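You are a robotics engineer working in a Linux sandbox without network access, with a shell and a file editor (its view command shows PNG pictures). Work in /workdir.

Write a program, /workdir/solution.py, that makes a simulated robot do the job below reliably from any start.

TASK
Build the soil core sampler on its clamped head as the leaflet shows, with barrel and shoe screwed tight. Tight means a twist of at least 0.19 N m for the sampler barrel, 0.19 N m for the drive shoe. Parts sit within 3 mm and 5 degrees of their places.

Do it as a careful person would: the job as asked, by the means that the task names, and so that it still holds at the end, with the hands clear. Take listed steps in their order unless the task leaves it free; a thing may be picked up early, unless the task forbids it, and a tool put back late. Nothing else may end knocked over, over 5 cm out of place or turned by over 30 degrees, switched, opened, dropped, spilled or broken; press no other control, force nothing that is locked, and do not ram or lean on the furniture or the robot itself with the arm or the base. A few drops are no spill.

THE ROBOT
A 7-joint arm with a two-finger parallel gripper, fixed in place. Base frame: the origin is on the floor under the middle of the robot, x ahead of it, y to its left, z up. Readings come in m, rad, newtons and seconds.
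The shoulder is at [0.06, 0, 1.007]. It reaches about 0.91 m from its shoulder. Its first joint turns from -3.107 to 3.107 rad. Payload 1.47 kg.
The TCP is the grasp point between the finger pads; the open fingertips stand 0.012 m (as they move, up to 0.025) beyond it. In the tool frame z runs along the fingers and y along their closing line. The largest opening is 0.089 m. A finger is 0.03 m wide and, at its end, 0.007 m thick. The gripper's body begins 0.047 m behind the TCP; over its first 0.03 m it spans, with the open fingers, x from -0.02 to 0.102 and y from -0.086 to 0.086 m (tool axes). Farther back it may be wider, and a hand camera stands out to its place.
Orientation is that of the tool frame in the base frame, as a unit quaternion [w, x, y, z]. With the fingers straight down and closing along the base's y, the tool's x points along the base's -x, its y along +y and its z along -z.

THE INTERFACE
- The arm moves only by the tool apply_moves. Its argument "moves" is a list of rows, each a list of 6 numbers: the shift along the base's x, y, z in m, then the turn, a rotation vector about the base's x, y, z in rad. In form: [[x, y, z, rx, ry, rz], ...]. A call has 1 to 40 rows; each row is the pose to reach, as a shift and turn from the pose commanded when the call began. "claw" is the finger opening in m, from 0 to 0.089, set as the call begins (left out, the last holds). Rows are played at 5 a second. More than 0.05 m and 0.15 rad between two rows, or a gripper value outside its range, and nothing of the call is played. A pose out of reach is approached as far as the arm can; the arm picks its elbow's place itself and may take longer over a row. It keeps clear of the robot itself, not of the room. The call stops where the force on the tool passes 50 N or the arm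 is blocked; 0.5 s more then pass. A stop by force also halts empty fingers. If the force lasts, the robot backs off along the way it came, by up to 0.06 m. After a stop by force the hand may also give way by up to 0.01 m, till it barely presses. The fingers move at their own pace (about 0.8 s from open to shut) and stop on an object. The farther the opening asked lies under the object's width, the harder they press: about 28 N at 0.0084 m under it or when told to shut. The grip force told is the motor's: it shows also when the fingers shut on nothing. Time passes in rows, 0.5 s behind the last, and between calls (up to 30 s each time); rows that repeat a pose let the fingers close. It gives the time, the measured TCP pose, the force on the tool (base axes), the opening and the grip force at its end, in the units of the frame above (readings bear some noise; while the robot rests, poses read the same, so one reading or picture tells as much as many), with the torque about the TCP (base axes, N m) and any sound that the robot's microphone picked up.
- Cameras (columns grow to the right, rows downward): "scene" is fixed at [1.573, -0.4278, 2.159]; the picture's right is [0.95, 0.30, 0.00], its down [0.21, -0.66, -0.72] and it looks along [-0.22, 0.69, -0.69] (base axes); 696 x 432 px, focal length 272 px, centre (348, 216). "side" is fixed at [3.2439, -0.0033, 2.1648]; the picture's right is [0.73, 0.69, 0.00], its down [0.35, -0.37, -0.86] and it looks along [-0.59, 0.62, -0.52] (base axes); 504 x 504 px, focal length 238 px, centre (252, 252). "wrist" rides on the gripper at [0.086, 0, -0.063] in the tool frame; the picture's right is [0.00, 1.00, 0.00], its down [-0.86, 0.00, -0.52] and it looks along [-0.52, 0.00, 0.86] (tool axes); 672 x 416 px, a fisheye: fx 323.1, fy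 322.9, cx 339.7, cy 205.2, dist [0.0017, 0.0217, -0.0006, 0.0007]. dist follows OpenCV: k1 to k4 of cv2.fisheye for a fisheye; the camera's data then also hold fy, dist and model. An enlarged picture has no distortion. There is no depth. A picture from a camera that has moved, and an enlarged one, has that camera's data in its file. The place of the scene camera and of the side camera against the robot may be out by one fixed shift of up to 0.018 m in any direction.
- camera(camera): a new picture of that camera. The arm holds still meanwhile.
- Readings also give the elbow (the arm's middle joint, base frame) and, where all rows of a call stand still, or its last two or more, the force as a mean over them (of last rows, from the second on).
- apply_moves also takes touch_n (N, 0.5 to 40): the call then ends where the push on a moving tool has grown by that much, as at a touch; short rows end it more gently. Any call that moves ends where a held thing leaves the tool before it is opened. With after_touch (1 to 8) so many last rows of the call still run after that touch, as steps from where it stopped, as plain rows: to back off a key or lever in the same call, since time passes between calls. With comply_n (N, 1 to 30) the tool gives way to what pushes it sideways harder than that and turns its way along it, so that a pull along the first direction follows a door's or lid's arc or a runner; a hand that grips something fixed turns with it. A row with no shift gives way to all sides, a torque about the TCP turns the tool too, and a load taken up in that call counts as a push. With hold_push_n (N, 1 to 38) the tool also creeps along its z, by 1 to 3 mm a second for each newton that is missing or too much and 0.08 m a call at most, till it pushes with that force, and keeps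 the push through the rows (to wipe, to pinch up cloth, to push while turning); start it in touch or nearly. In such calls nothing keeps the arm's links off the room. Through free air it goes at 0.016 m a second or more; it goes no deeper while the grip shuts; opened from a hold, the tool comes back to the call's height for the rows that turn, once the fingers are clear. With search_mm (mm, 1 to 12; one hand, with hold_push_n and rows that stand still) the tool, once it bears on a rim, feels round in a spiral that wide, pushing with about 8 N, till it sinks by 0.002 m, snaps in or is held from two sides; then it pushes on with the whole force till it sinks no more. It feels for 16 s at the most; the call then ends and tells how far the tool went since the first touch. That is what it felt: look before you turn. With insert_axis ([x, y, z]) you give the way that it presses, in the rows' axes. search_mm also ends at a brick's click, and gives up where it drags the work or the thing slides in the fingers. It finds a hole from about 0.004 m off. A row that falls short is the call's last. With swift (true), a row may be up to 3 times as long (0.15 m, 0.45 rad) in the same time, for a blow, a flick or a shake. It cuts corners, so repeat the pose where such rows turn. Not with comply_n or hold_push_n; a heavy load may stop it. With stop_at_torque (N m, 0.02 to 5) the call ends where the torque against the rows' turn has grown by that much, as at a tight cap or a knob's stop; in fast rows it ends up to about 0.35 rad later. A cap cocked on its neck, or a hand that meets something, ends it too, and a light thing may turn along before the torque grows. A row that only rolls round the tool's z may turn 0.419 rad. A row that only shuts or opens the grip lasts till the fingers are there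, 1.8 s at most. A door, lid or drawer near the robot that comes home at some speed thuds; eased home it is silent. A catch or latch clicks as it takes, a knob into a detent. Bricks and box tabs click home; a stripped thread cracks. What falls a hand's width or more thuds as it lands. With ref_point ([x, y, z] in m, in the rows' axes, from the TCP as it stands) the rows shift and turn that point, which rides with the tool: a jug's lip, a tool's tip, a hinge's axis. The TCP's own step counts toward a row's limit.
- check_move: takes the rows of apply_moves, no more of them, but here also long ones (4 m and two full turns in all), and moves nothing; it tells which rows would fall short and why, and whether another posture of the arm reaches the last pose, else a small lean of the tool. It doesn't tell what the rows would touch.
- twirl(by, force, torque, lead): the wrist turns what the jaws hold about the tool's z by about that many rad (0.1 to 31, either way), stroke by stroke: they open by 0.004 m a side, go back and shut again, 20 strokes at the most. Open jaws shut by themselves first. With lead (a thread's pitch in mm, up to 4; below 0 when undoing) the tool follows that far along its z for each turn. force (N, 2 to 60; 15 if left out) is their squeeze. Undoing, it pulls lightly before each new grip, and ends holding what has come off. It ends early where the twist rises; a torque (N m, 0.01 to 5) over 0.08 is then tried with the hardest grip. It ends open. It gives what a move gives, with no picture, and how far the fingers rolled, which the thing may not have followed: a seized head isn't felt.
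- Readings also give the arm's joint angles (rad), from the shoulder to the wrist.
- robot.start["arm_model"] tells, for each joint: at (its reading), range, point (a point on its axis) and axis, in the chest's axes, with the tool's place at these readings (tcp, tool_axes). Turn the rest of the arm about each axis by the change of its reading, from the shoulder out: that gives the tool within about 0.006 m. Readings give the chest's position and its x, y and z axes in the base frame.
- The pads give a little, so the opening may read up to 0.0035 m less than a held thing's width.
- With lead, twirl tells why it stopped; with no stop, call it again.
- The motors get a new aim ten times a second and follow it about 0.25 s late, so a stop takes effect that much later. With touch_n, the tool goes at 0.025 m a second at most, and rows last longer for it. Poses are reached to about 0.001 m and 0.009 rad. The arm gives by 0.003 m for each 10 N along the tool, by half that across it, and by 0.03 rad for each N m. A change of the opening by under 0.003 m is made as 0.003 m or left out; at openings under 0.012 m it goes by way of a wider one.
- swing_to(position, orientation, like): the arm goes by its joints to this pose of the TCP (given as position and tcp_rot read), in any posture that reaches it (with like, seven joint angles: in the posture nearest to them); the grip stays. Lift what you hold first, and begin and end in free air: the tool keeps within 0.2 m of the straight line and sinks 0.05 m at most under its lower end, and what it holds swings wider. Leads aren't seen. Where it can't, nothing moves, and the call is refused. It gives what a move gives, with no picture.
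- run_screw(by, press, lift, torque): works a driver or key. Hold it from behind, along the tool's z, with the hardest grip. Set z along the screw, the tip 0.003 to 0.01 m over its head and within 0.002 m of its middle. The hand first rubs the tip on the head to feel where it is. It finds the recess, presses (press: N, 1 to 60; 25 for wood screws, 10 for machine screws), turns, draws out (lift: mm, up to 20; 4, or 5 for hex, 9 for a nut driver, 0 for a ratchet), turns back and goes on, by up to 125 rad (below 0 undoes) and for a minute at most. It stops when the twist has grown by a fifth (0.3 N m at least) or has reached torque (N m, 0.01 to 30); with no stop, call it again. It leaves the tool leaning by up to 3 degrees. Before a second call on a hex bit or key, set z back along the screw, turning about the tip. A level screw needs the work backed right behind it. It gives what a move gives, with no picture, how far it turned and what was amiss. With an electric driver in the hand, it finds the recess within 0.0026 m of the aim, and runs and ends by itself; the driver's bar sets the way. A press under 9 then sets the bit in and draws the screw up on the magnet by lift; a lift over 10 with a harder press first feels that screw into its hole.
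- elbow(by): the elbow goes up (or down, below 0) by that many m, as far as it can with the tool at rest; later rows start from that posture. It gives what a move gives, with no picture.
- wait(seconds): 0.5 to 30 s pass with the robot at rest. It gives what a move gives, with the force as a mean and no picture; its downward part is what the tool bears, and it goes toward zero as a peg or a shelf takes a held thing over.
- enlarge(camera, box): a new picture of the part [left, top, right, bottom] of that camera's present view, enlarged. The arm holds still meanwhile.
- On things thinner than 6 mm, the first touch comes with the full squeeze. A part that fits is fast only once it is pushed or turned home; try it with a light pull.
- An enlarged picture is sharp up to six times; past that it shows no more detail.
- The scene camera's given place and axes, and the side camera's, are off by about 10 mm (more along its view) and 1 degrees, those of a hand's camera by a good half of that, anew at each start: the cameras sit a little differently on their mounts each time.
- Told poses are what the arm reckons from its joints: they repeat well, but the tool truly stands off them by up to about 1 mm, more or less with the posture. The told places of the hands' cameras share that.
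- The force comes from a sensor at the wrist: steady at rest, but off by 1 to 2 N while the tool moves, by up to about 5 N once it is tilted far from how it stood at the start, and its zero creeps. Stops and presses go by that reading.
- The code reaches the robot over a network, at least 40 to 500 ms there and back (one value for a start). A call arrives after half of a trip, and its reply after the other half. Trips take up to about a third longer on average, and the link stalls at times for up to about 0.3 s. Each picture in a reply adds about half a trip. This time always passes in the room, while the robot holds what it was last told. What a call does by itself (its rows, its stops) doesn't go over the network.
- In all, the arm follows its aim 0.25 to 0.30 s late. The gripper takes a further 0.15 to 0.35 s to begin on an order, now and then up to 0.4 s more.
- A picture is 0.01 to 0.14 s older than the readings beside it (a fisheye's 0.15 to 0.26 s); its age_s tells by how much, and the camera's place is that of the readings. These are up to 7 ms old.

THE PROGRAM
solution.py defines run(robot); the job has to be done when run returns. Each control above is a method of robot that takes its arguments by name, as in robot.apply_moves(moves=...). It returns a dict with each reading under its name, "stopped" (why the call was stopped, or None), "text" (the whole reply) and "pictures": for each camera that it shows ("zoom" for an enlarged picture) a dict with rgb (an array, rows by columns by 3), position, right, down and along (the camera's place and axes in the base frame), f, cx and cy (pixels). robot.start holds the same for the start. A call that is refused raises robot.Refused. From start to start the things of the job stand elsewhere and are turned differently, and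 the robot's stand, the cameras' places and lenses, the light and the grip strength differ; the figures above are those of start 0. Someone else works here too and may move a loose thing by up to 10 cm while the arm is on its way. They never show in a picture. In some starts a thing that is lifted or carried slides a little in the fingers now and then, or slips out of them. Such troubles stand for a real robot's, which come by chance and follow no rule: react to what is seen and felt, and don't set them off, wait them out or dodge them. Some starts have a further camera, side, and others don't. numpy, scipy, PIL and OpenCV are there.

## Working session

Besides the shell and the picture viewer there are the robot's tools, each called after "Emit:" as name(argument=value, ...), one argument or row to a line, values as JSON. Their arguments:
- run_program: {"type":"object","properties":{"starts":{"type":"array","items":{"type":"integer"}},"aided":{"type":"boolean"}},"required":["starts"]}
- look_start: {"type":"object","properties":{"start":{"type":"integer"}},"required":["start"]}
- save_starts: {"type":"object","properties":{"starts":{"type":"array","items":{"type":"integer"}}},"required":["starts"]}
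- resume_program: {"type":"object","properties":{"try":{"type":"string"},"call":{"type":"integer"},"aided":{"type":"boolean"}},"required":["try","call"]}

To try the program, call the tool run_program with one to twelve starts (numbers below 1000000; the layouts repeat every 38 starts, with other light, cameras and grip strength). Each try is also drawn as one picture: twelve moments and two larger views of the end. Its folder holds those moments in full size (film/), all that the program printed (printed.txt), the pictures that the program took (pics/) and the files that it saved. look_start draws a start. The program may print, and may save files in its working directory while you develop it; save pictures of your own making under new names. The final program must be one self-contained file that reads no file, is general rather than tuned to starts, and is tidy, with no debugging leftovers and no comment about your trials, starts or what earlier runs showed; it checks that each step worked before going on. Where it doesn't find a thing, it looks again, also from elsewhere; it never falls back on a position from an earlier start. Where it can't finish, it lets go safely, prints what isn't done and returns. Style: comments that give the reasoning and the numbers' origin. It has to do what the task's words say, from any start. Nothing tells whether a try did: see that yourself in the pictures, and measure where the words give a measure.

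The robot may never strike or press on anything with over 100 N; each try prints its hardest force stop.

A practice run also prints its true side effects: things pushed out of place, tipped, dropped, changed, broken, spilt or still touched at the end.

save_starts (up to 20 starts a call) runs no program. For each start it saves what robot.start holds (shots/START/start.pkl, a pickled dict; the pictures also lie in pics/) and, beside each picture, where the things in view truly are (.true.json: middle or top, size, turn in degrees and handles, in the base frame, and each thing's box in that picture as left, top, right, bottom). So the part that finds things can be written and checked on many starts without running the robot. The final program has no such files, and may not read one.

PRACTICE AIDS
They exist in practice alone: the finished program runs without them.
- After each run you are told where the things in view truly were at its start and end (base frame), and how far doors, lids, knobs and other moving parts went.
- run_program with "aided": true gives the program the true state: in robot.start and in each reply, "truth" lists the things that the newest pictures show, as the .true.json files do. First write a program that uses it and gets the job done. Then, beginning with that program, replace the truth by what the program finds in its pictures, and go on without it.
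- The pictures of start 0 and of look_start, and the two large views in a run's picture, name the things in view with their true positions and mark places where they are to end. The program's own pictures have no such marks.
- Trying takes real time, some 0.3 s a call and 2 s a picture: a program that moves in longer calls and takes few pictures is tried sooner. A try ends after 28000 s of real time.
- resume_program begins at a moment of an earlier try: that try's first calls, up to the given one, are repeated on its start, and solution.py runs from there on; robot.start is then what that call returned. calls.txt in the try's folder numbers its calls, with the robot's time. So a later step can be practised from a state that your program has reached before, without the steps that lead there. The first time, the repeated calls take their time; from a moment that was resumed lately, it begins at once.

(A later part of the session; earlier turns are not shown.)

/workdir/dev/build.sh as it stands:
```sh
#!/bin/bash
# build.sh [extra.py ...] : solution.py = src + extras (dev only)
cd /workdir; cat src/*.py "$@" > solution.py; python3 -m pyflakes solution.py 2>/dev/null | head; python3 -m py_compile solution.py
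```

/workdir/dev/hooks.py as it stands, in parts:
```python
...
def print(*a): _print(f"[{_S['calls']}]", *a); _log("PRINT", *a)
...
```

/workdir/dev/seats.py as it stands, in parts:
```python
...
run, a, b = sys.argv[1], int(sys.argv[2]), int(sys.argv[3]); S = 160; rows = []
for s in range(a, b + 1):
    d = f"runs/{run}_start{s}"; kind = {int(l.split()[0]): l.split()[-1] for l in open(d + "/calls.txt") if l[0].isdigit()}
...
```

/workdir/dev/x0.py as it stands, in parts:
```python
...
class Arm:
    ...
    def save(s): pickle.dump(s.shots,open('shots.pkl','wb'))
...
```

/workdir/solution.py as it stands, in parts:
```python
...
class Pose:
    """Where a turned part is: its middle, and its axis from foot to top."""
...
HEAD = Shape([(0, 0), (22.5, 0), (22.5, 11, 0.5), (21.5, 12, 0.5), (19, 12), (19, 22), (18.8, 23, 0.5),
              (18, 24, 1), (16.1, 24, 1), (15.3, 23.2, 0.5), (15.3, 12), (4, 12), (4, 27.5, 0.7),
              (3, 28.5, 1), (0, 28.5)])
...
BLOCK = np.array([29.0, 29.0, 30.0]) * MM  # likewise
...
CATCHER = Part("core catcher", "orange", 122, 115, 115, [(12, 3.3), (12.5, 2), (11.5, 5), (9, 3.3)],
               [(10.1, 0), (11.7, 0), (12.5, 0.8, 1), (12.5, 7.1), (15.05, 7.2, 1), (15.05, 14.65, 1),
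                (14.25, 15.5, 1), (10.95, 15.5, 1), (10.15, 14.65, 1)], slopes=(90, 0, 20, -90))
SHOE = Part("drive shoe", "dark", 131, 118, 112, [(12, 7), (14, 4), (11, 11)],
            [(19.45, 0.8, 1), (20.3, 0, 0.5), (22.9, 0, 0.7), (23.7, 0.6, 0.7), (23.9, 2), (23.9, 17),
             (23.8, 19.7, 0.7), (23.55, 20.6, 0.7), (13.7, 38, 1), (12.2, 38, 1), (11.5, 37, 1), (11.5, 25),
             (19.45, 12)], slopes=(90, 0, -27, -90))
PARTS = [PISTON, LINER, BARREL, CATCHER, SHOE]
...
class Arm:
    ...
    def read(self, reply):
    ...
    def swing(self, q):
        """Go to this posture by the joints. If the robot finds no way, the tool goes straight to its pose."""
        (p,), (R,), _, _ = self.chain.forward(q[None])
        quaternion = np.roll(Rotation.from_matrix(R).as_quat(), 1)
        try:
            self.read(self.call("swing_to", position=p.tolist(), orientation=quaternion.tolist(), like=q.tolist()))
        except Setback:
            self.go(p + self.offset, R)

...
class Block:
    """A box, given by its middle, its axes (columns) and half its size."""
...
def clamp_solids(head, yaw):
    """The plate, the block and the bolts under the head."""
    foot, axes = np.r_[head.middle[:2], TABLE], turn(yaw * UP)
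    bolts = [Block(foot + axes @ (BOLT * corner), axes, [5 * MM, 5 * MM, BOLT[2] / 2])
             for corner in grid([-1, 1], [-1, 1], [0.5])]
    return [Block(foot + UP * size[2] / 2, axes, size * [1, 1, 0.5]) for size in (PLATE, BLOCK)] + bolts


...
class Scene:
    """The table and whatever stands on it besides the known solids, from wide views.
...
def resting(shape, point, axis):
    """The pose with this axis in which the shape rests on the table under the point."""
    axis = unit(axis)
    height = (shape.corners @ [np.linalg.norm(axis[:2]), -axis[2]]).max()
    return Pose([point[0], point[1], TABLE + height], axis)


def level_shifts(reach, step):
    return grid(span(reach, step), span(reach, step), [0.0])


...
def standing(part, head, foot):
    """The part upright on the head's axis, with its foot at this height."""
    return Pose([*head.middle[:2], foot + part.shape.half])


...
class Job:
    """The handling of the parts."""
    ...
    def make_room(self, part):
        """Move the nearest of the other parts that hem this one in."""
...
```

View /workdir/runs/025_start124/film.png

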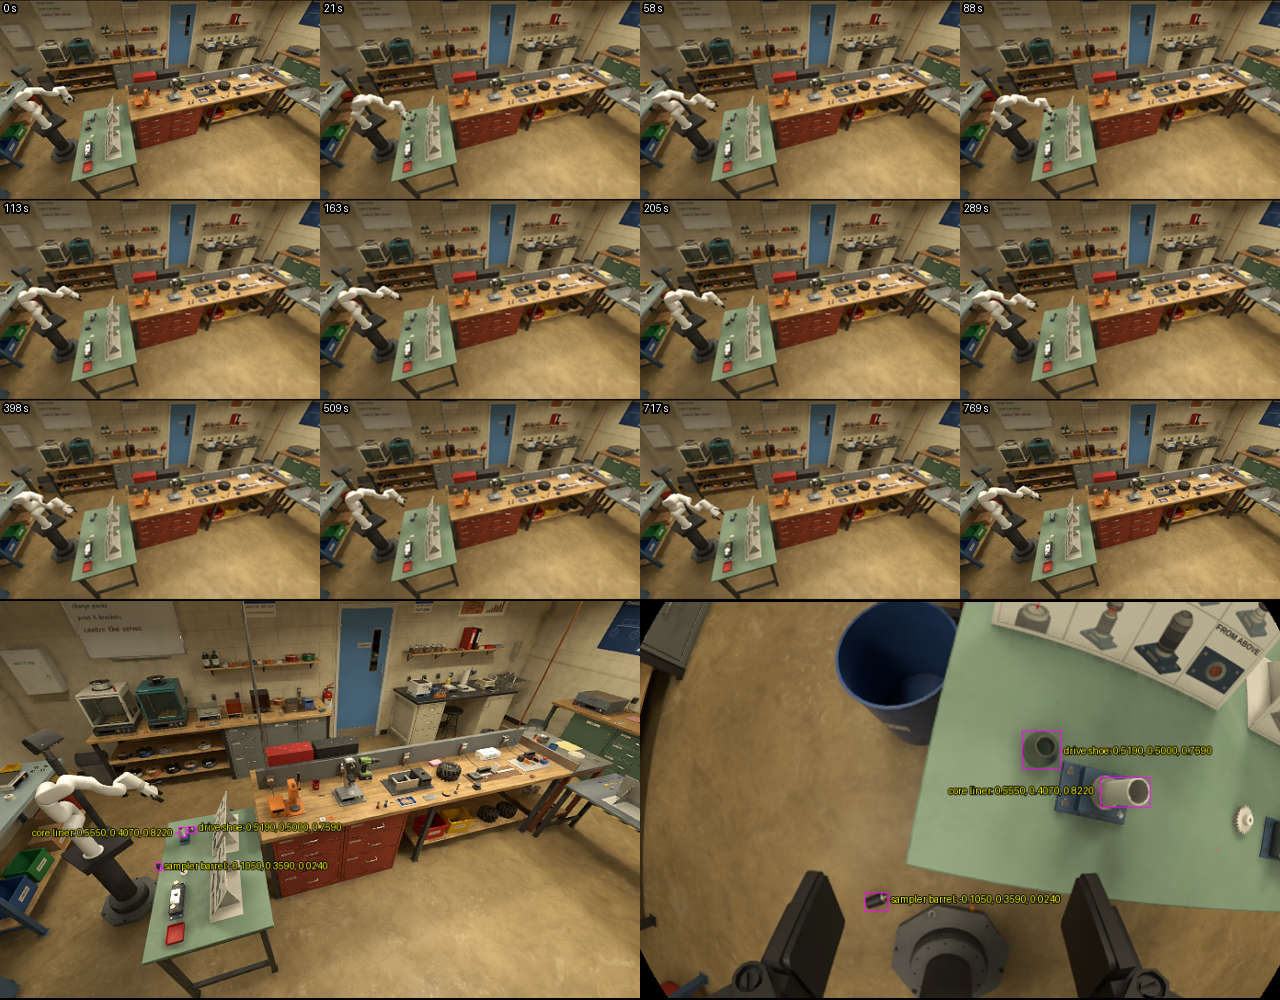

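```bash
cd /workdir && python3 - <<'EOF'
from PIL import Image, ImageDraw
ns = [150, 155, 163, 180, 188, 200, 208, 216]; S = 440
m = Image.new("RGB", (S * 4, S * 2))
for i, n in enumerate(ns):
    im = Image.open(f"runs/025_start124/pics/{n:03d}_zoom.png").convert("RGB").resize((S, S), Image.LANCZOS)
    ImageDraw.Draw(im).text((4, 4), str(n), fill="yellow"); m.paste(im, (i % 4 * S, i // 4 * S))
m.save("/tmp/m.png")
EOF
grep -h -B1 "has left the fingers" runs/0{18,19,20,21,24}_*/log.txt | grep -v PRINT | grep -v "^--" | sed -E 's/F \[.*w /w /' | cut -c1-230
```

```text
[ 86  128.5] apply glide<travel<travel_to {'n': 15, 'd': [54.3, -46.5, 41.0, -0.4, 1.4, -782.9]} p [0.4791, 0.3316, 0.845] w the measured one
[232  360.1] apply glide<travel<travel_to {'n': 14, 'd': [-62.0, 54.3, 49.1, -456.4, -599.0, 805.5]} p [0.6681, 0.1514, 0.8276] w the measured one
[144  237.1] swing swing<glide<travel {} p [0.5687, 0.3821, 0.9409] w 0.0368 q [0.166, 0.899, 0.141, 1.257, 1.185, 1.635, -2.162]
[263  537.3] apply glide<travel<travel_to {'n': 19, 'd': [35.1, -92.4, 148.3, 1.5, -0.1, -262.7]} p [0.5437, 0.4333, 0.9159] w the measured one
[189  359.0] apply glide<travel<travel_to {'n': 11, 'd': [-1.6, -75.9, 90.8, -1.7, -3.2, 2.9]} p [0.4865, 0.3415, 0.8739] w the measured one
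[205  351.8] apply glide<travel<travel_to {'n': 12, 'd': [78.0, -35.5, 66.2, -6.2, 3.6, -119.3]} p [0.5909, 0.302, 0.9251] w the measured one
[196  340.7] apply claw<pick<bring {'n': 2, 'd': [0.0, 0.0, 0.0, 0.0, 0.0, 0.0], 'claw': 0.0201} p [0.5483, 0.1746, 0.7807] w 0.0204
[220  371.5] apply claw<pick<bring {'n': 2, 'd': [0.0, 0.0, 0.0, 0.0, 0.0, 0.0], 'claw': 0.0201} p [0.5493, 0.1791, 0.7804] w 0.0195
[244  425.9] apply glide<travel<travel_to {'n': 10, 'd': [72.6, -30.0, 44.9, -0.8, -1.7, -140.1]} p [0.447, 0.2089, 0.9123] w the measured one
[126  221.0] apply glide<travel<travel_to {'n': 16, 'd': [3.6, -86.4, 40.5, 790.1, -701.6, -100.3]} p [0.5232, 0.3337, 0.8321] w the measured one
[395  712.8] apply glide<travel<travel_to {'n': 12, 'd': [87.8, -32.2, 76.0, -0.2, 0.4, -143.6]} p [0.5351, 0.2997, 0.8093] w the measured one
[404  657.4] apply glide<travel<travel_to {'n': 15, 'd': [-112.4, 95.5, 50.0, 4.4, -3.6, 158.2]} p [0.688, 0.0835, 0.79] w the measured one
[431  693.9] apply glide<travel<travel_to {'n': 13, 'd': [-77.7, 56.6, 77.9, 2.5, -2.8, 133.2]} p [0.6438, 0.1332, 0.8147] w the measured one
```

View /tmp/m.png

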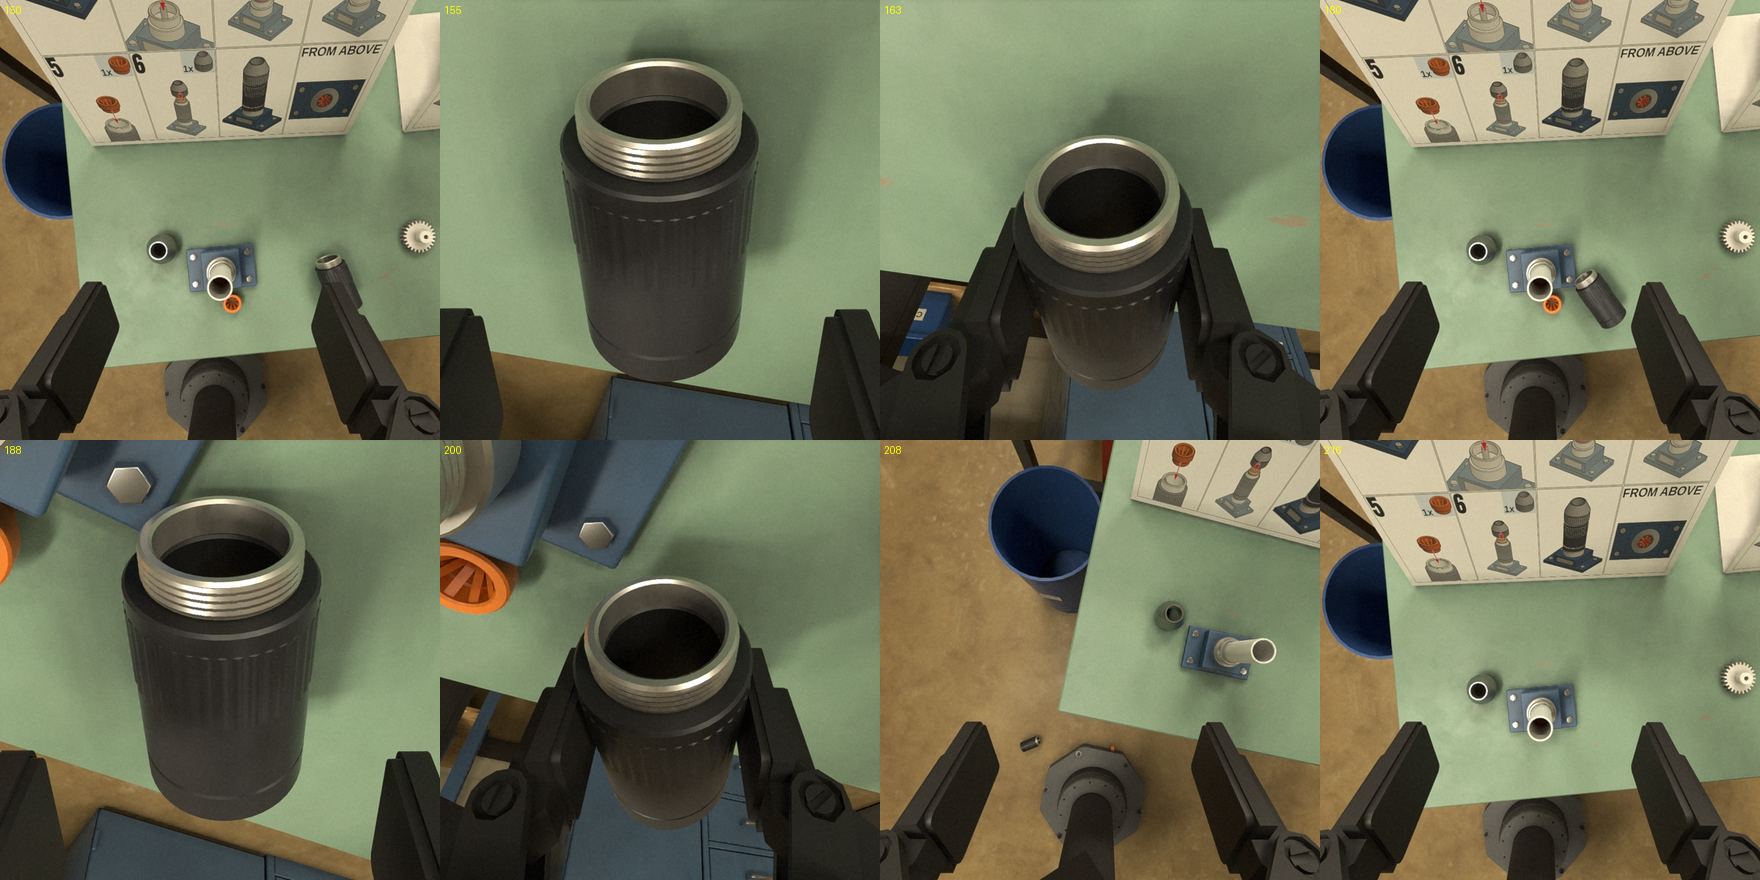

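```bash
cd /workdir && python3 dev/seats.py 025 120 131
```

```text
(1920, 1280)
```

View /tmp/m.png

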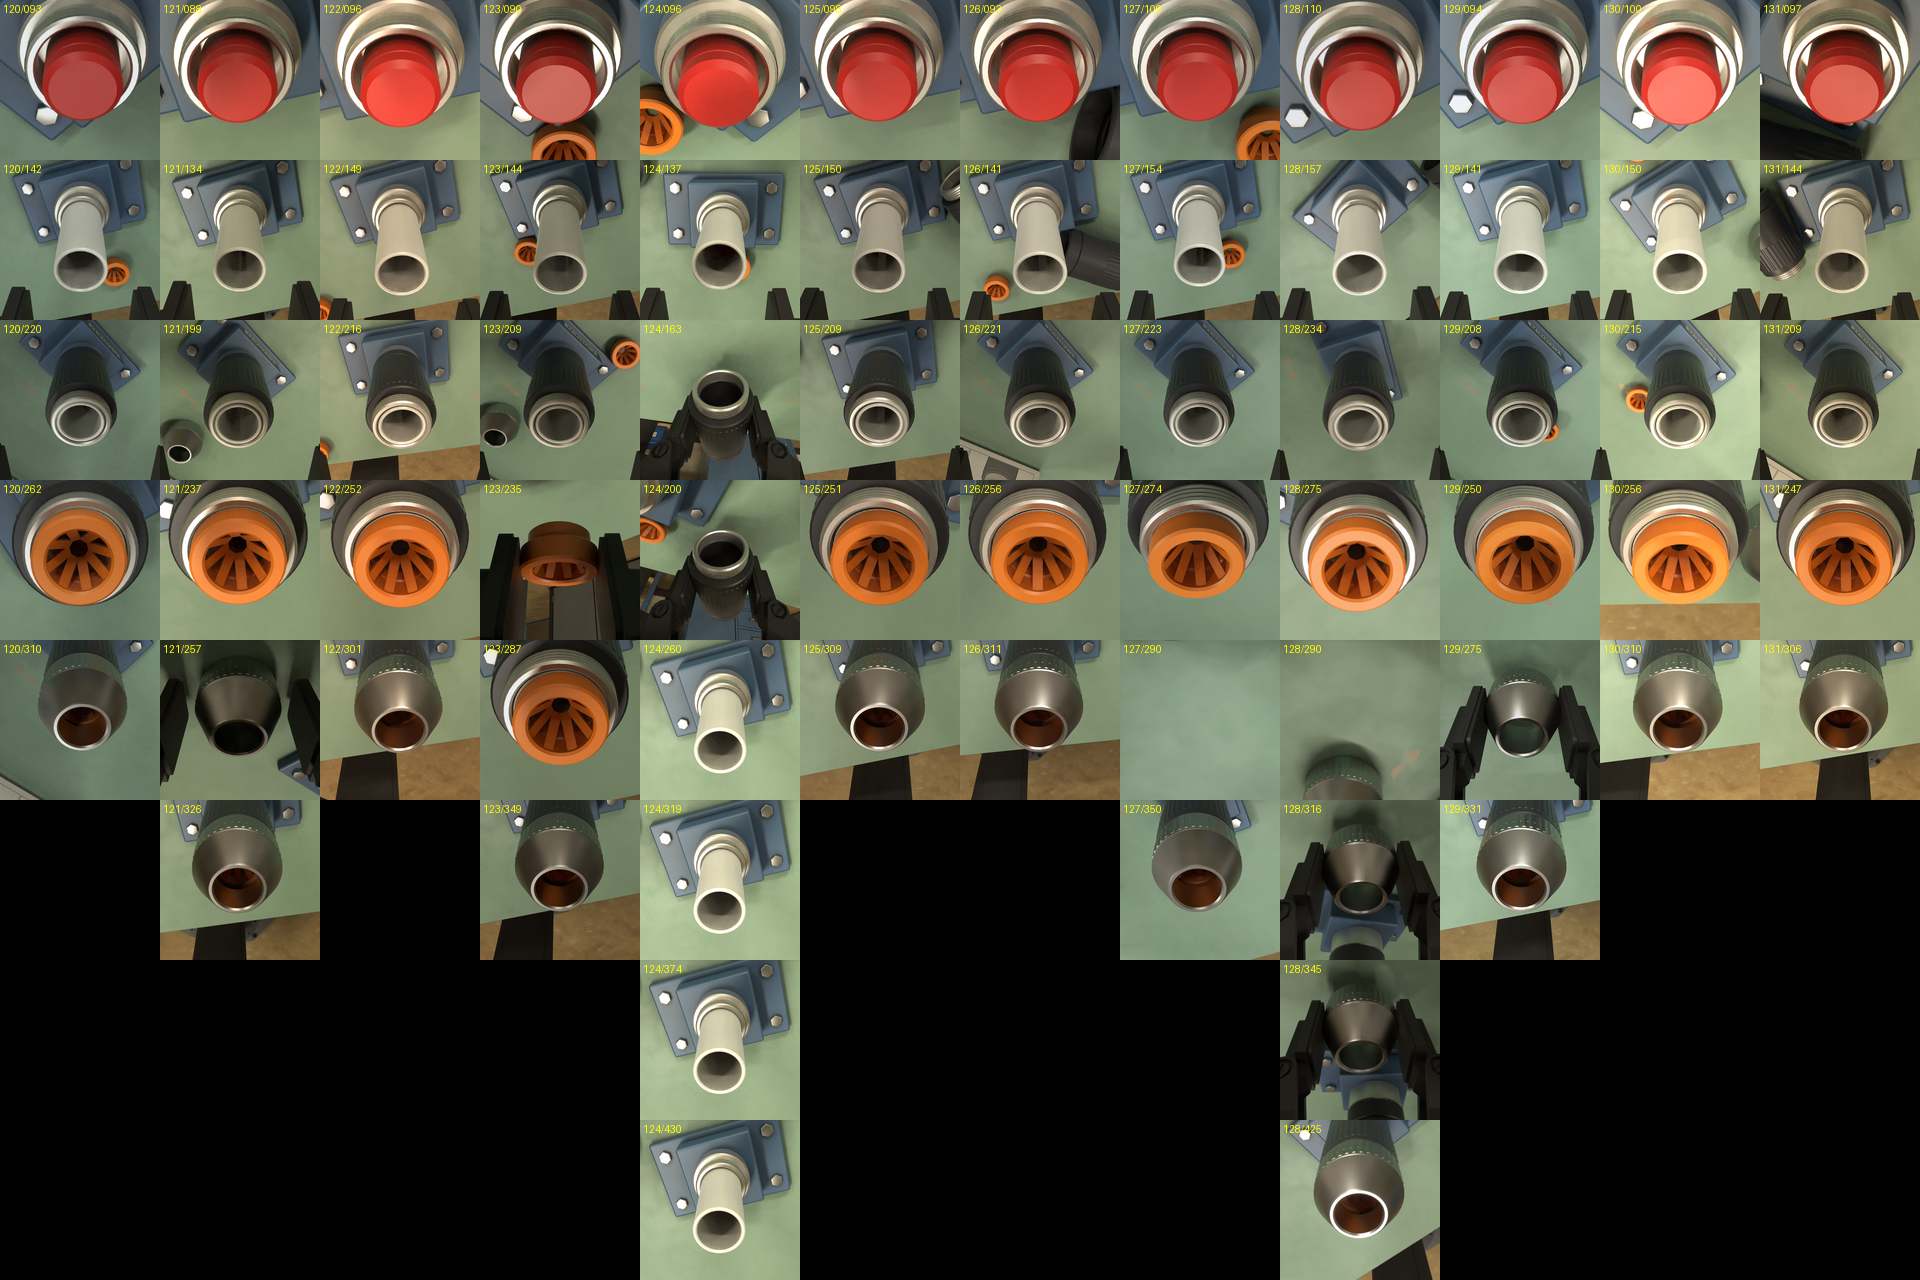

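Emit:
run_program(
  starts=[132,133,134,135,136,137,150,151,152,153,154,155],
)

```text
start 132: the program ran to its end; ended at 606 s after 289 calls; force stops 0; side effects: none; picture: runs/026_start132/film.png
truly, at the start (base frame, m): ejector piston middle [0.569, 0.437, 0.752], turned -142.0 degrees; core liner middle [0.442, 0.367, 0.78], turned 36.0 degrees; core catcher middle [0.729, 0.349, 0.748], turned -73.0 degrees; sampler barrel middle [0.755, 0.088, 0.763], turned -141.0 degrees; drive shoe middle [0.713, 0.255, 0.759], turned -102.0 degrees
truly, at the end (base frame, m): core catcher middle [0.626, 0.336, 0.863], turned -74.0 degrees; sampler barrel middle [0.626, 0.336, 0.822], turned -154.0 degrees; drive shoe middle [0.626, 0.336, 0.871], turned -97.0 degrees
ejector piston: in place
core liner: in place
sampler barrel: in place
core catcher: in place
drive shoe: in place

start 133: the program ran to its end; ended at 531 s after 252 calls; force stops 0; side effects: none; picture: runs/026_start133/film.png
truly, at the start (base frame, m): ejector piston middle [0.358, 0.421, 0.752], turned -36.0 degrees; core liner middle [0.526, 0.366, 0.78], turned -92.0 degrees; core catcher middle [0.489, 0.415, 0.748], turned -109.0 degrees; sampler barrel middle [0.349, 0.323, 0.763], turned -91.0 degrees; drive shoe middle [0.591, 0.204, 0.759], turned -101.0 degrees
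truly, at the end (base frame, m): core catcher middle [0.485, 0.266, 0.863], turned -125.0 degrees; sampler barrel middle [0.484, 0.265, 0.822], turned -144.0 degrees; drive shoe middle [0.484, 0.265, 0.871], turned -139.0 degrees
ejector piston: in place
core liner: in place
sampler barrel: in place
core catcher: in place
drive shoe: in place

start 134: the program ran to its end; ended at 562 s after 283 calls; force stops 0; side effects: none; picture: runs/026_start134/film.png
truly, at the start (base frame, m): ejector piston middle [0.52, 0.415, 0.752], turned -55.0 degrees; core liner middle [0.583, 0.162, 0.78], turned -120.0 degrees; core catcher middle [0.622, 0.426, 0.748], turned -58.0 degrees; sampler barrel middle [0.763, 0.266, 0.763], turned -33.0 degrees; drive shoe middle [0.689, 0.119, 0.759], turned -177.0 degrees
truly, at the end (base frame, m): core catcher middle [0.591, 0.301, 0.863], turned -58.0 degrees; sampler barrel middle [0.59, 0.301, 0.822], turned 124.0 degrees; drive shoe middle [0.59, 0.301, 0.871], turned -158.0 degrees
ejector piston: it isn't where it was
ejector piston: in place
core liner: in place
sampler barrel: in place
core catcher: in place
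drive shoe: in place

start 135: the program ran to its end; ended at 544 s after 283 calls; force stops 0; side effects: none; picture: runs/026_start135/film.png
truly, at the start (base frame, m): ejector piston middle [0.516, 0.33, 0.752], turned 26.0 degrees; core liner middle [0.509, 0.427, 0.78], turned -63.0 degrees; core catcher middle [0.577, 0.344, 0.748], turned 62.0 degrees; sampler barrel middle [0.623, 0.136, 0.763], turned 54.0 degrees; drive shoe middle [0.489, 0.212, 0.759], turned -117.0 degrees
truly, at the end (base frame, m): core catcher middle [0.556, 0.265, 0.863], turned 63.0 degrees; sampler barrel middle [0.555, 0.265, 0.822], turned -147.0 degrees; drive shoe middle [0.555, 0.265, 0.871], turned -89.0 degrees; leaflet middle [0.742, 0.437, 0.873], turned -50.0 degrees
ejector piston: in place
core liner: in place
sampler barrel: in place
core catcher: it isn't where it was
core catcher: in place
drive shoe: in place

start 136: the program ran to its end; ended at 745 s after 353 calls; force stops 0; side effects: none; picture: runs/026_start136/film.png
truly, at the start (base frame, m): ejector piston middle [0.713, 0.328, 0.752], turned 34.0 degrees; core liner middle [0.479, 0.401, 0.78], turned -15.0 degrees; core catcher middle [0.414, 0.382, 0.748], turned 0.0 degrees; sampler barrel middle [0.668, 0.221, 0.763], turned 160.0 degrees; drive shoe middle [0.608, 0.448, 0.759], turned 15.0 degrees
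truly, at the end (base frame, m): core catcher middle [0.591, 0.301, 0.863], turned -15.0 degrees; sampler barrel middle [0.59, 0.301, 0.822], turned -44.0 degrees; drive shoe middle [0.59, 0.301, 0.871], turned 2.0 degrees
ejector piston: in place
core liner: in place
sampler barrel: it has left the fingers
sampler barrel: in place
core catcher: in place
drive shoe: in place

start 137: the program ran to its end; ended at 523 s after 263 calls; force stops 0; side effects: none; picture: runs/026_start137/film.png
truly, at the start (base frame, m): ejector piston middle [0.401, 0.219, 0.752], turned -67.0 degrees; core liner middle [0.592, 0.166, 0.78], turned 79.0 degrees; core catcher middle [0.666, 0.191, 0.748], turned 101.0 degrees; sampler barrel middle [0.681, -0.059, 0.763], turned 104.0 degrees; drive shoe middle [0.464, 0.242, 0.759], turned -124.0 degrees; leaflet middle [0.786, 0.333, 0.873], turned -57.0 degrees
truly, at the end (base frame, m): core liner middle [0.555, 0.124, 0.822], turned 80.0 degrees; core catcher middle [0.556, 0.124, 0.863], turned 101.0 degrees; sampler barrel middle [0.555, 0.124, 0.822], turned -162.0 degrees; drive shoe middle [0.555, 0.124, 0.871], turned -131.0 degrees; leaflet middle [0.786, 0.333, 0.873], turned -57.0 degrees
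ejector piston: in place
core liner: in place
sampler barrel: in place
core catcher: in place
drive shoe: in place

start 150: the program ran to its end; ended at 630 s after 273 calls; force stops 0; side effects: none; picture: runs/026_start150/film.png
truly, at the start (base frame, m): ejector piston middle [0.524, 0.317, 0.752], turned 157.0 degrees; core liner middle [0.596, 0.224, 0.78], turned 136.0 degrees; core catcher middle [0.555, 0.401, 0.748], turned 47.0 degrees; sampler barrel middle [0.795, 0.201, 0.763], turned 133.0 degrees; drive shoe middle [0.639, 0.119, 0.759], turned 30.0 degrees
truly, at the end (base frame, m): core liner middle [0.626, 0.266, 0.822], turned 138.0 degrees; core catcher middle [0.626, 0.265, 0.863], turned 32.0 degrees; sampler barrel middle [0.626, 0.265, 0.822], turned -146.0 degrees; drive shoe middle [0.626, 0.265, 0.871], turned 50.0 degrees
ejector piston: in place
core liner: in place
sampler barrel: in place
core catcher: in place
drive shoe: in place

start 151: the program ran to its end; ended at 733 s after 369 calls; force stops 0; side effects: none; picture: runs/026_start151/film.png
truly, at the start (base frame, m): ejector piston middle [0.575, 0.358, 0.752], turned 147.0 degrees; core liner middle [0.548, 0.211, 0.78], turned 120.0 degrees; core catcher middle [0.543, 0.135, 0.748], turned -79.0 degrees; sampler barrel middle [0.769, 0.199, 0.763], turned -51.0 degrees; drive shoe middle [0.633, 0.165, 0.759], turned 91.0 degrees
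truly, at the end (base frame, m): ejector piston middle [0.52, 0.3, 0.794], turned 140.0 degrees; core liner middle [0.52, 0.3, 0.822], turned 135.0 degrees; core catcher middle [0.52, 0.301, 0.863], turned -68.0 degrees; sampler barrel middle [0.52, 0.301, 0.822], turned -162.0 degrees; drive shoe middle [0.52, 0.301, 0.871], turned 108.0 degrees
ejector piston: it isn't where it was
ejector piston: in place
core liner: in place
sampler barrel: in place
core catcher: in place
drive shoe: it has left the fingers
drive shoe: in place

start 152: the program ran to its end; ended at 641 s after 299 calls; force stops 0; side effects: none; picture: runs/026_start152/film.png
truly, at the start (base frame, m): ejector piston middle [0.547, 0.385, 0.752], turned 26.0 degrees; core liner middle [0.55, 0.27, 0.78], turned 27.0 degrees; core catcher middle [0.733, 0.19, 0.748], turned 134.0 degrees; sampler barrel middle [0.747, 0.333, 0.763], turned 19.0 degrees; drive shoe middle [0.695, 0.104, 0.759], turned 132.0 degrees
truly, at the end (base frame, m): core liner middle [0.626, 0.265, 0.822], turned 26.0 degrees; core catcher middle [0.626, 0.266, 0.863], turned 148.0 degrees; sampler barrel middle [0.626, 0.265, 0.822], turned -143.0 degrees; drive shoe middle [0.626, 0.265, 0.871], turned 152.0 degrees
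ejector piston: in place
core liner: in place
sampler barrel: in place
core catcher: in place
drive shoe: in place

start 153: the program ran to its end; ended at 556 s after 291 calls; force stops 0; side effects: none; picture: runs/026_start153/film.png
truly, at the start (base frame, m): ejector piston middle [0.619, 0.224, 0.752], turned 3.0 degrees; core liner middle [0.501, 0.3, 0.78], turned -12.0 degrees; core catcher middle [0.491, 0.384, 0.748], turned 179.0 degrees; sampler barrel middle [0.447, 0.197, 0.763], turned 169.0 degrees; drive shoe middle [0.742, 0.037, 0.759], turned -100.0 degrees
truly, at the end (base frame, m): core liner middle [0.555, 0.195, 0.822], turned -26.0 degrees; core catcher middle [0.556, 0.195, 0.863], turned 164.0 degrees; sampler barrel middle [0.555, 0.194, 0.822], turned 71.0 degrees; drive shoe middle [0.555, 0.194, 0.871], turned -84.0 degrees; leaflet middle [0.776, 0.392, 0.873], turned -58.0 degrees
ejector piston: in place
core liner: in place
sampler barrel: it has left the fingers
sampler barrel: in place
core catcher: in place
drive shoe: in place

start 154: the program ran to its end; ended at 552 s after 272 calls; force stops 0; side effects: none; picture: runs/026_start154/film.png
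truly, at the start (base frame, m): ejector piston middle [0.423, 0.356, 0.752], turned -44.0 degrees; core liner middle [0.385, 0.431, 0.78], turned 88.0 degrees; core catcher middle [0.524, 0.367, 0.748], turned -74.0 degrees; sampler barrel middle [0.672, 0.214, 0.763], turned -160.0 degrees; drive shoe middle [0.401, 0.233, 0.759], turned 174.0 degrees
truly, at the end (base frame, m): core liner middle [0.52, 0.301, 0.822], turned 70.0 degrees; core catcher middle [0.52, 0.301, 0.863], turned -74.0 degrees; sampler barrel middle [0.52, 0.301, 0.822], turned -29.0 degrees; drive shoe middle [0.52, 0.301, 0.871], turned 177.0 degrees
ejector piston: in place
core liner: in place
sampler barrel: in place
core catcher: in place
drive shoe: in place

start 155: the program ran to its end; ended at 529 s after 272 calls; force stops 0; side effects: none; picture: runs/026_start155/film.png
truly, at the start (base frame, m): ejector piston middle [0.629, 0.226, 0.752], turned -40.0 degrees; core liner middle [0.501, 0.184, 0.78], turned 67.0 degrees; core catcher middle [0.484, 0.252, 0.748], turned -21.0 degrees; sampler barrel middle [0.648, 0.291, 0.763], turned 130.0 degrees; drive shoe middle [0.518, 0.417, 0.759], turned -28.0 degrees
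truly, at the end (base frame, m): core liner middle [0.52, 0.301, 0.822], turned 82.0 degrees; core catcher middle [0.52, 0.301, 0.863], turned 23.0 degrees; sampler barrel middle [0.52, 0.301, 0.822], turned -153.0 degrees; drive shoe middle [0.52, 0.301, 0.871], turned -40.0 degrees
ejector piston: in place
core liner: in place
sampler barrel: in place
core catcher: in place
drive shoe: in place
```

```bash
cd /workdir && md5sum solution.py && sed -i 's/^for s in range(a, b + 1):/for s in [s for s in range(a, b + 1) if glob.glob(f"runs\/{run}_start{s}")]:/' dev/seats.py && python3 dev/seats.py 026 132 155
```

```text
69c3dfb49ff2666640805fed9405114d  solution.py
(1920, 1280)
```

View /tmp/m.png

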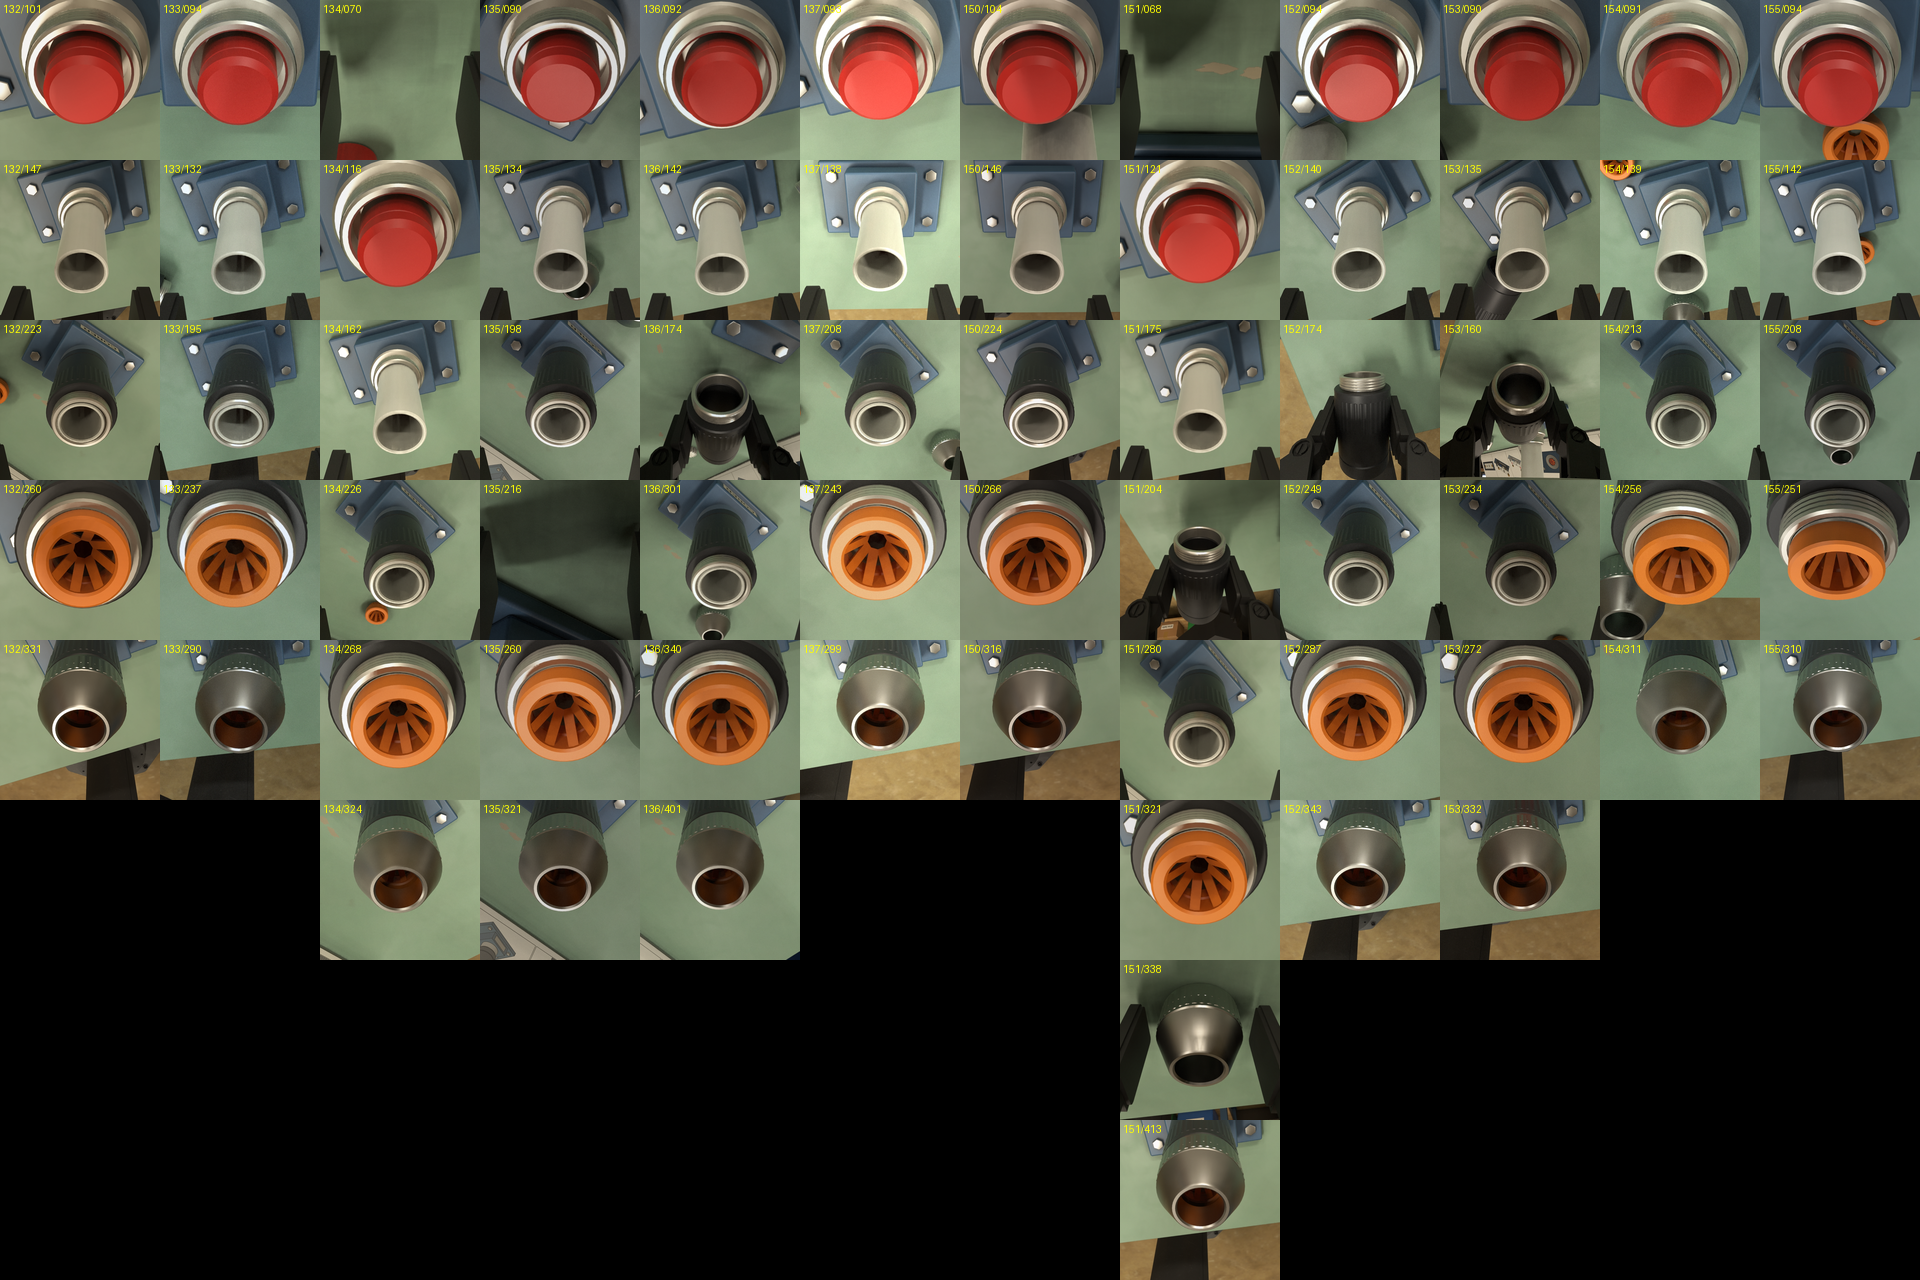

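Emit:
run_program(
  starts=[156,157],
)

```text
start 156: the program ran to its end; ended at 572 s after 299 calls; force stops 0; side effects: none; picture: runs/027_start156/film.png
truly, at the start (base frame, m): ejector piston middle [0.676, 0.371, 0.752], turned -39.0 degrees; core liner middle [0.704, 0.258, 0.78], turned -13.0 degrees; core catcher middle [0.533, 0.246, 0.748], turned -27.0 degrees; sampler barrel middle [0.804, 0.185, 0.763], turned 65.0 degrees; drive shoe middle [0.743, 0.083, 0.759], turned 135.0 degrees
truly, at the end (base frame, m): core liner middle [0.626, 0.265, 0.822], turned -13.0 degrees; core catcher middle [0.626, 0.266, 0.863], turned -27.0 degrees; sampler barrel middle [0.626, 0.265, 0.822], turned -130.0 degrees; drive shoe middle [0.626, 0.265, 0.871], turned 154.0 degrees
ejector piston: in place
core liner: in place
sampler barrel: in place
core catcher: in place
drive shoe: in place

start 157: the program ran to its end; ended at 522 s after 264 calls; force stops 0; side effects: none; picture: runs/027_start157/film.png
truly, at the start (base frame, m): ejector piston middle [0.5, 0.243, 0.752], turned -176.0 degrees; core liner middle [0.301, 0.412, 0.78], turned 89.0 degrees; core catcher middle [0.523, 0.378, 0.748], turned -117.0 degrees; sampler barrel middle [0.603, 0.103, 0.763], turned 110.0 degrees; drive shoe middle [0.591, 0.438, 0.759], turned -53.0 degrees; idler middle [0.764, 0.085, 0.751], turned -37.0 degrees
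truly, at the end (base frame, m): core liner middle [0.52, 0.301, 0.822], turned 59.0 degrees; core catcher middle [0.52, 0.301, 0.863], turned -132.0 degrees; sampler barrel middle [0.52, 0.301, 0.822], turned -149.0 degrees; drive shoe middle [0.52, 0.301, 0.871], turned -51.0 degrees
ejector piston: in place
core liner: in place
sampler barrel: in place
core catcher: in place
drive shoe: in place
```

```bash
cd /workdir && python3 dev/seats.py 027 156 157 && md5sum solution.py runs/02[3567]_*/solution.py | cut -c1-32 | sort | uniq -c; for p in "has left the fingers" "isn't where it was" "no room" "Not done" "drive shoe: in place"; do echo "$p: $(grep -l "$p" runs/02[3567]_*/printed.txt | sed 's/.*start//; s/\/.*//' | paste -sd' ') ($(grep -l "$p" runs/02[3567]_*/printed.txt | wc -l))"; done; cat runs/02[3567]_*/printed.txt | grep -v "in place" | sort | uniq -c; python3 -m pyflakes solution.py; grep -c -E "truth|pickle|open\(" solution.py
```

```text
(320, 960)
     39 69c3dfb49ff2666640805fed9405114d
has left the fingers: 121 124 128 129 136 151 153 (7)
isn't where it was: 101 102 111 127 128 134 135 151 (8)
no room: 123 (1)
Not done: 124 (1)
drive shoe: in place: 100 101 102 103 104 105 106 107 108 109 110 111 120 121 122 123 125 126 127 128 129 130 131 132 133 134 135 136 137 150 151 152 153 154 155 156 157 (37)
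      1 Not done: sampler barrel, core catcher, drive shoe
      1 core catcher: it isn't where it was
      1 core catcher: there is no room to set it down
      5 drive shoe: it has left the fingers
      2 drive shoe: it isn't where it was
      3 ejector piston: it isn't where it was
      4 sampler barrel: it has left the fingers
      4 sampler barrel: it is nowhere to be seen
      2 sampler barrel: it isn't where it was
0
python3.13: No module named pyflakes
```

View /tmp/m.png

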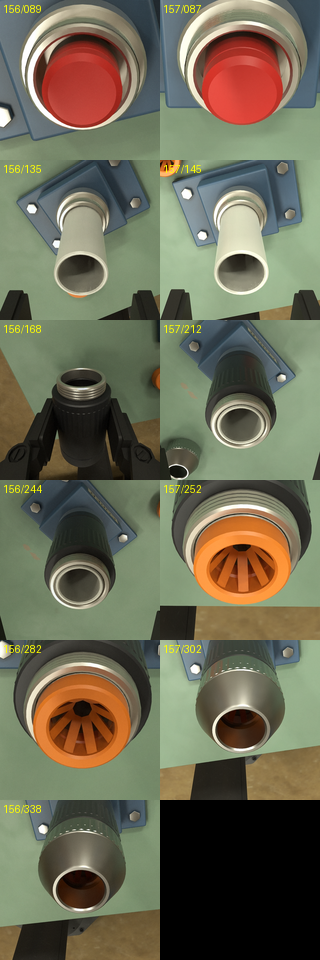

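```bash
cd /workdir && cat > /tmp/t22.py <<'EOF'
import ast, builtins, symtable, pickle, glob, json, importlib.util
src = open("solution.py").read()
spec = importlib.util.spec_from_file_location("sol", "solution.py"); S = importlib.util.module_from_spec(spec); spec.loader.exec_module(S)
used = set()
def walk(t):
    for s in t.get_symbols():
        if s.is_referenced() and (s.is_global() or t.get_type() == "module"):
            used.add(s.get_name())
            if not hasattr(S, s.get_name()) and not hasattr(builtins, s.get_name()): print("UNDEFINED", t.get_name(), s.get_name())
        if t.get_type() == "function" and s.is_local() and s.is_assigned() and not s.is_referenced() and s.get_name() != "_" \
           and not any(s.get_name() in [x.get_name() for x in c.get_symbols()] for c in t.get_children()): print("unused local", t.get_name(), s.get_name())
    for c in t.get_children(): walk(c)
walk(symtable.symtable(src, "s", "exec"))
print("unused globals:", [n for n in vars(S) if not n.startswith("__") and n not in used])
tree = ast.parse(src); attrs = {n.attr for n in ast.walk(tree) if isinstance(n, ast.Attribute)}
print("unused methods:", [f.name for c in tree.body if isinstance(c, ast.ClassDef) for f in c.body if isinstance(f, ast.FunctionDef) and f.name not in attrs and not f.name.startswith("__")])
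# make_room offline: the catcher hemmed in by the shoe and the clamp
np, MM, T = S.np, S.MM, S.TABLE
class Robot: start = pickle.load(open("shots/0/start.pkl", "rb"))
for with_shoe in (True, False):
    job = S.Job(Robot); b = job.bench; b.head = S.Pose([0.555, 0.3, T + S.BLOCK[2] + S.HEAD.half]); b.clamp = S.clamp_solids(b.head, 0.0)
    b.scene = S.Scene.__new__(S.Scene); b.scene.solids = [S.Block(np.r_[0.5, 0.3, T - 1.0], np.eye(3), [2.0, 2.0, 1.0])]
    b.scene.spots = np.r_[0.55, 0.3, T] + S.level_shifts(0.18, 0.02)
    b.fitted = {p: S.standing(p, b.head, p.seat) for p in S.PARTS[:3]}
    b.loose = {S.CATCHER: S.resting(S.CATCHER.shape, [0.555, 0.25], S.UP)}
    if with_shoe: b.loose[S.SHOE] = S.resting(S.SHOE.shape, [0.555, 0.209], S.UP)
    job.pick = lambda part, held, stance: print("  pick", part.name, stance.p.round(3)); job.put_down = lambda pose: print("  put down at", pose.middle.round(3))
    try: job.make_room(S.CATCHER)
    except S.Setback as why: print("  Setback:", why)
for d, n in (("025_start121", 257), ("026_start151", 338)):
    calls = [l.split() for l in open(f"runs/{d}/calls.txt") if l[0].isdigit()]
    files = sorted(glob.glob(f"runs/{d}/pics/*_zoom.png")); ns = [i for i, c in enumerate(calls) if c[-1] == "enlarge"]
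    i = ns[[int(f[-12:-9]) for f in files].index(n)]
    print(d, [" ".join(c) for c in calls[i:i + 9]])
EOF
python3 /tmp/t22.py; md5sum solution.py
```

```text
UNDEFINED top part
unused local clamp_solids foot
unused local clamp_solids axes
unused local sort_colours top
unused local guess_part point
unused local find_propped support
unused local sight_head sight
unused local link_gap points
unused local stations out
unused globals: ['holds', 'run']
unused methods: []
  pick drive shoe [0.555 0.206 0.773]
  put down at [0.39  0.4   0.759]
  Setback: the fingers can't get at it
025_start121 ['220 397.8 s enlarge', '221 399.9 s apply_moves', '222 401.2 s apply_moves', '223 402.4 s apply_moves', '224 404.5 s swing_to', '225 406.0 s swing_to', '226 407.3 s swing_to', '227 409.3 s apply_moves', '228 409.4 s enlarge']
026_start151 ['297 545.1 s enlarge', '298 546.3 s apply_moves', '299 547.3 s apply_moves', '300 548.3 s apply_moves', '301 549.2 s apply_moves', '302 550.2 s apply_moves', '303 551.2 s apply_moves', '304 552.9 s apply_moves', '305 556.1 s apply_moves']
69c3dfb49ff2666640805fed9405114d  solution.py
```

```bash
cd /workdir && dev/build.sh dev/hooks.py
```

```text
(no output)
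```

Emit:
run_program(
  starts=[121,151],
  aided=true,
)

```text
start 121: the program ran to its end; ended at 585 s after 291 calls; force stops 0; side effects: none; picture: runs/028_start121/film.png
truly, at the start (base frame, m): ejector piston middle [0.489, 0.464, 0.752], turned 44.0 degrees; core liner middle [0.448, 0.426, 0.78], turned -2.0 degrees; core catcher middle [0.339, 0.427, 0.748], turned 120.0 degrees; sampler barrel middle [0.65, 0.245, 0.763], turned 41.0 degrees; drive shoe middle [0.622, 0.432, 0.759], turned -155.0 degrees
truly, at the end (base frame, m): core liner middle [0.555, 0.336, 0.822], turned -17.0 degrees; core catcher middle [0.555, 0.336, 0.863], turned 89.0 degrees; sampler barrel middle [0.555, 0.336, 0.822], turned 55.0 degrees; drive shoe middle [0.555, 0.336, 0.871], turned -154.0 degrees
[79] ejector piston: in place
[124] core liner: in place
[139] sampler barrel: it isn't where it was
[201] sampler barrel: in place
[237] core catcher: in place
[289] drive shoe: in place
t=585.0 calls=291 pics=84 cpu=39

start 151: the program ran to its end; ended at 582 s after 275 calls; force stops 0; side effects: none; picture: runs/028_start151/film.png
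truly, at the start (base frame, m): ejector piston middle [0.575, 0.358, 0.752], turned 147.0 degrees; core liner middle [0.548, 0.211, 0.78], turned 120.0 degrees; core catcher middle [0.543, 0.135, 0.748], turned -79.0 degrees; sampler barrel middle [0.769, 0.199, 0.763], turned -51.0 degrees; drive shoe middle [0.633, 0.165, 0.759], turned 91.0 degrees
truly, at the end (base frame, m): ejector piston middle [0.52, 0.301, 0.794], turned 146.0 degrees; core liner middle [0.52, 0.301, 0.822], turned 135.0 degrees; core catcher middle [0.52, 0.301, 0.863], turned -65.0 degrees; sampler barrel middle [0.52, 0.301, 0.822], turned 106.0 degrees; drive shoe middle [0.52, 0.301, 0.871], turned 106.0 degrees
[60] ejector piston: it has left the fingers
[96] ejector piston: in place
[135] core liner: in place
[184] sampler barrel: in place
[221] core catcher: in place
[273] drive shoe: in place
t=581.7 calls=275 pics=85 cpu=41
```

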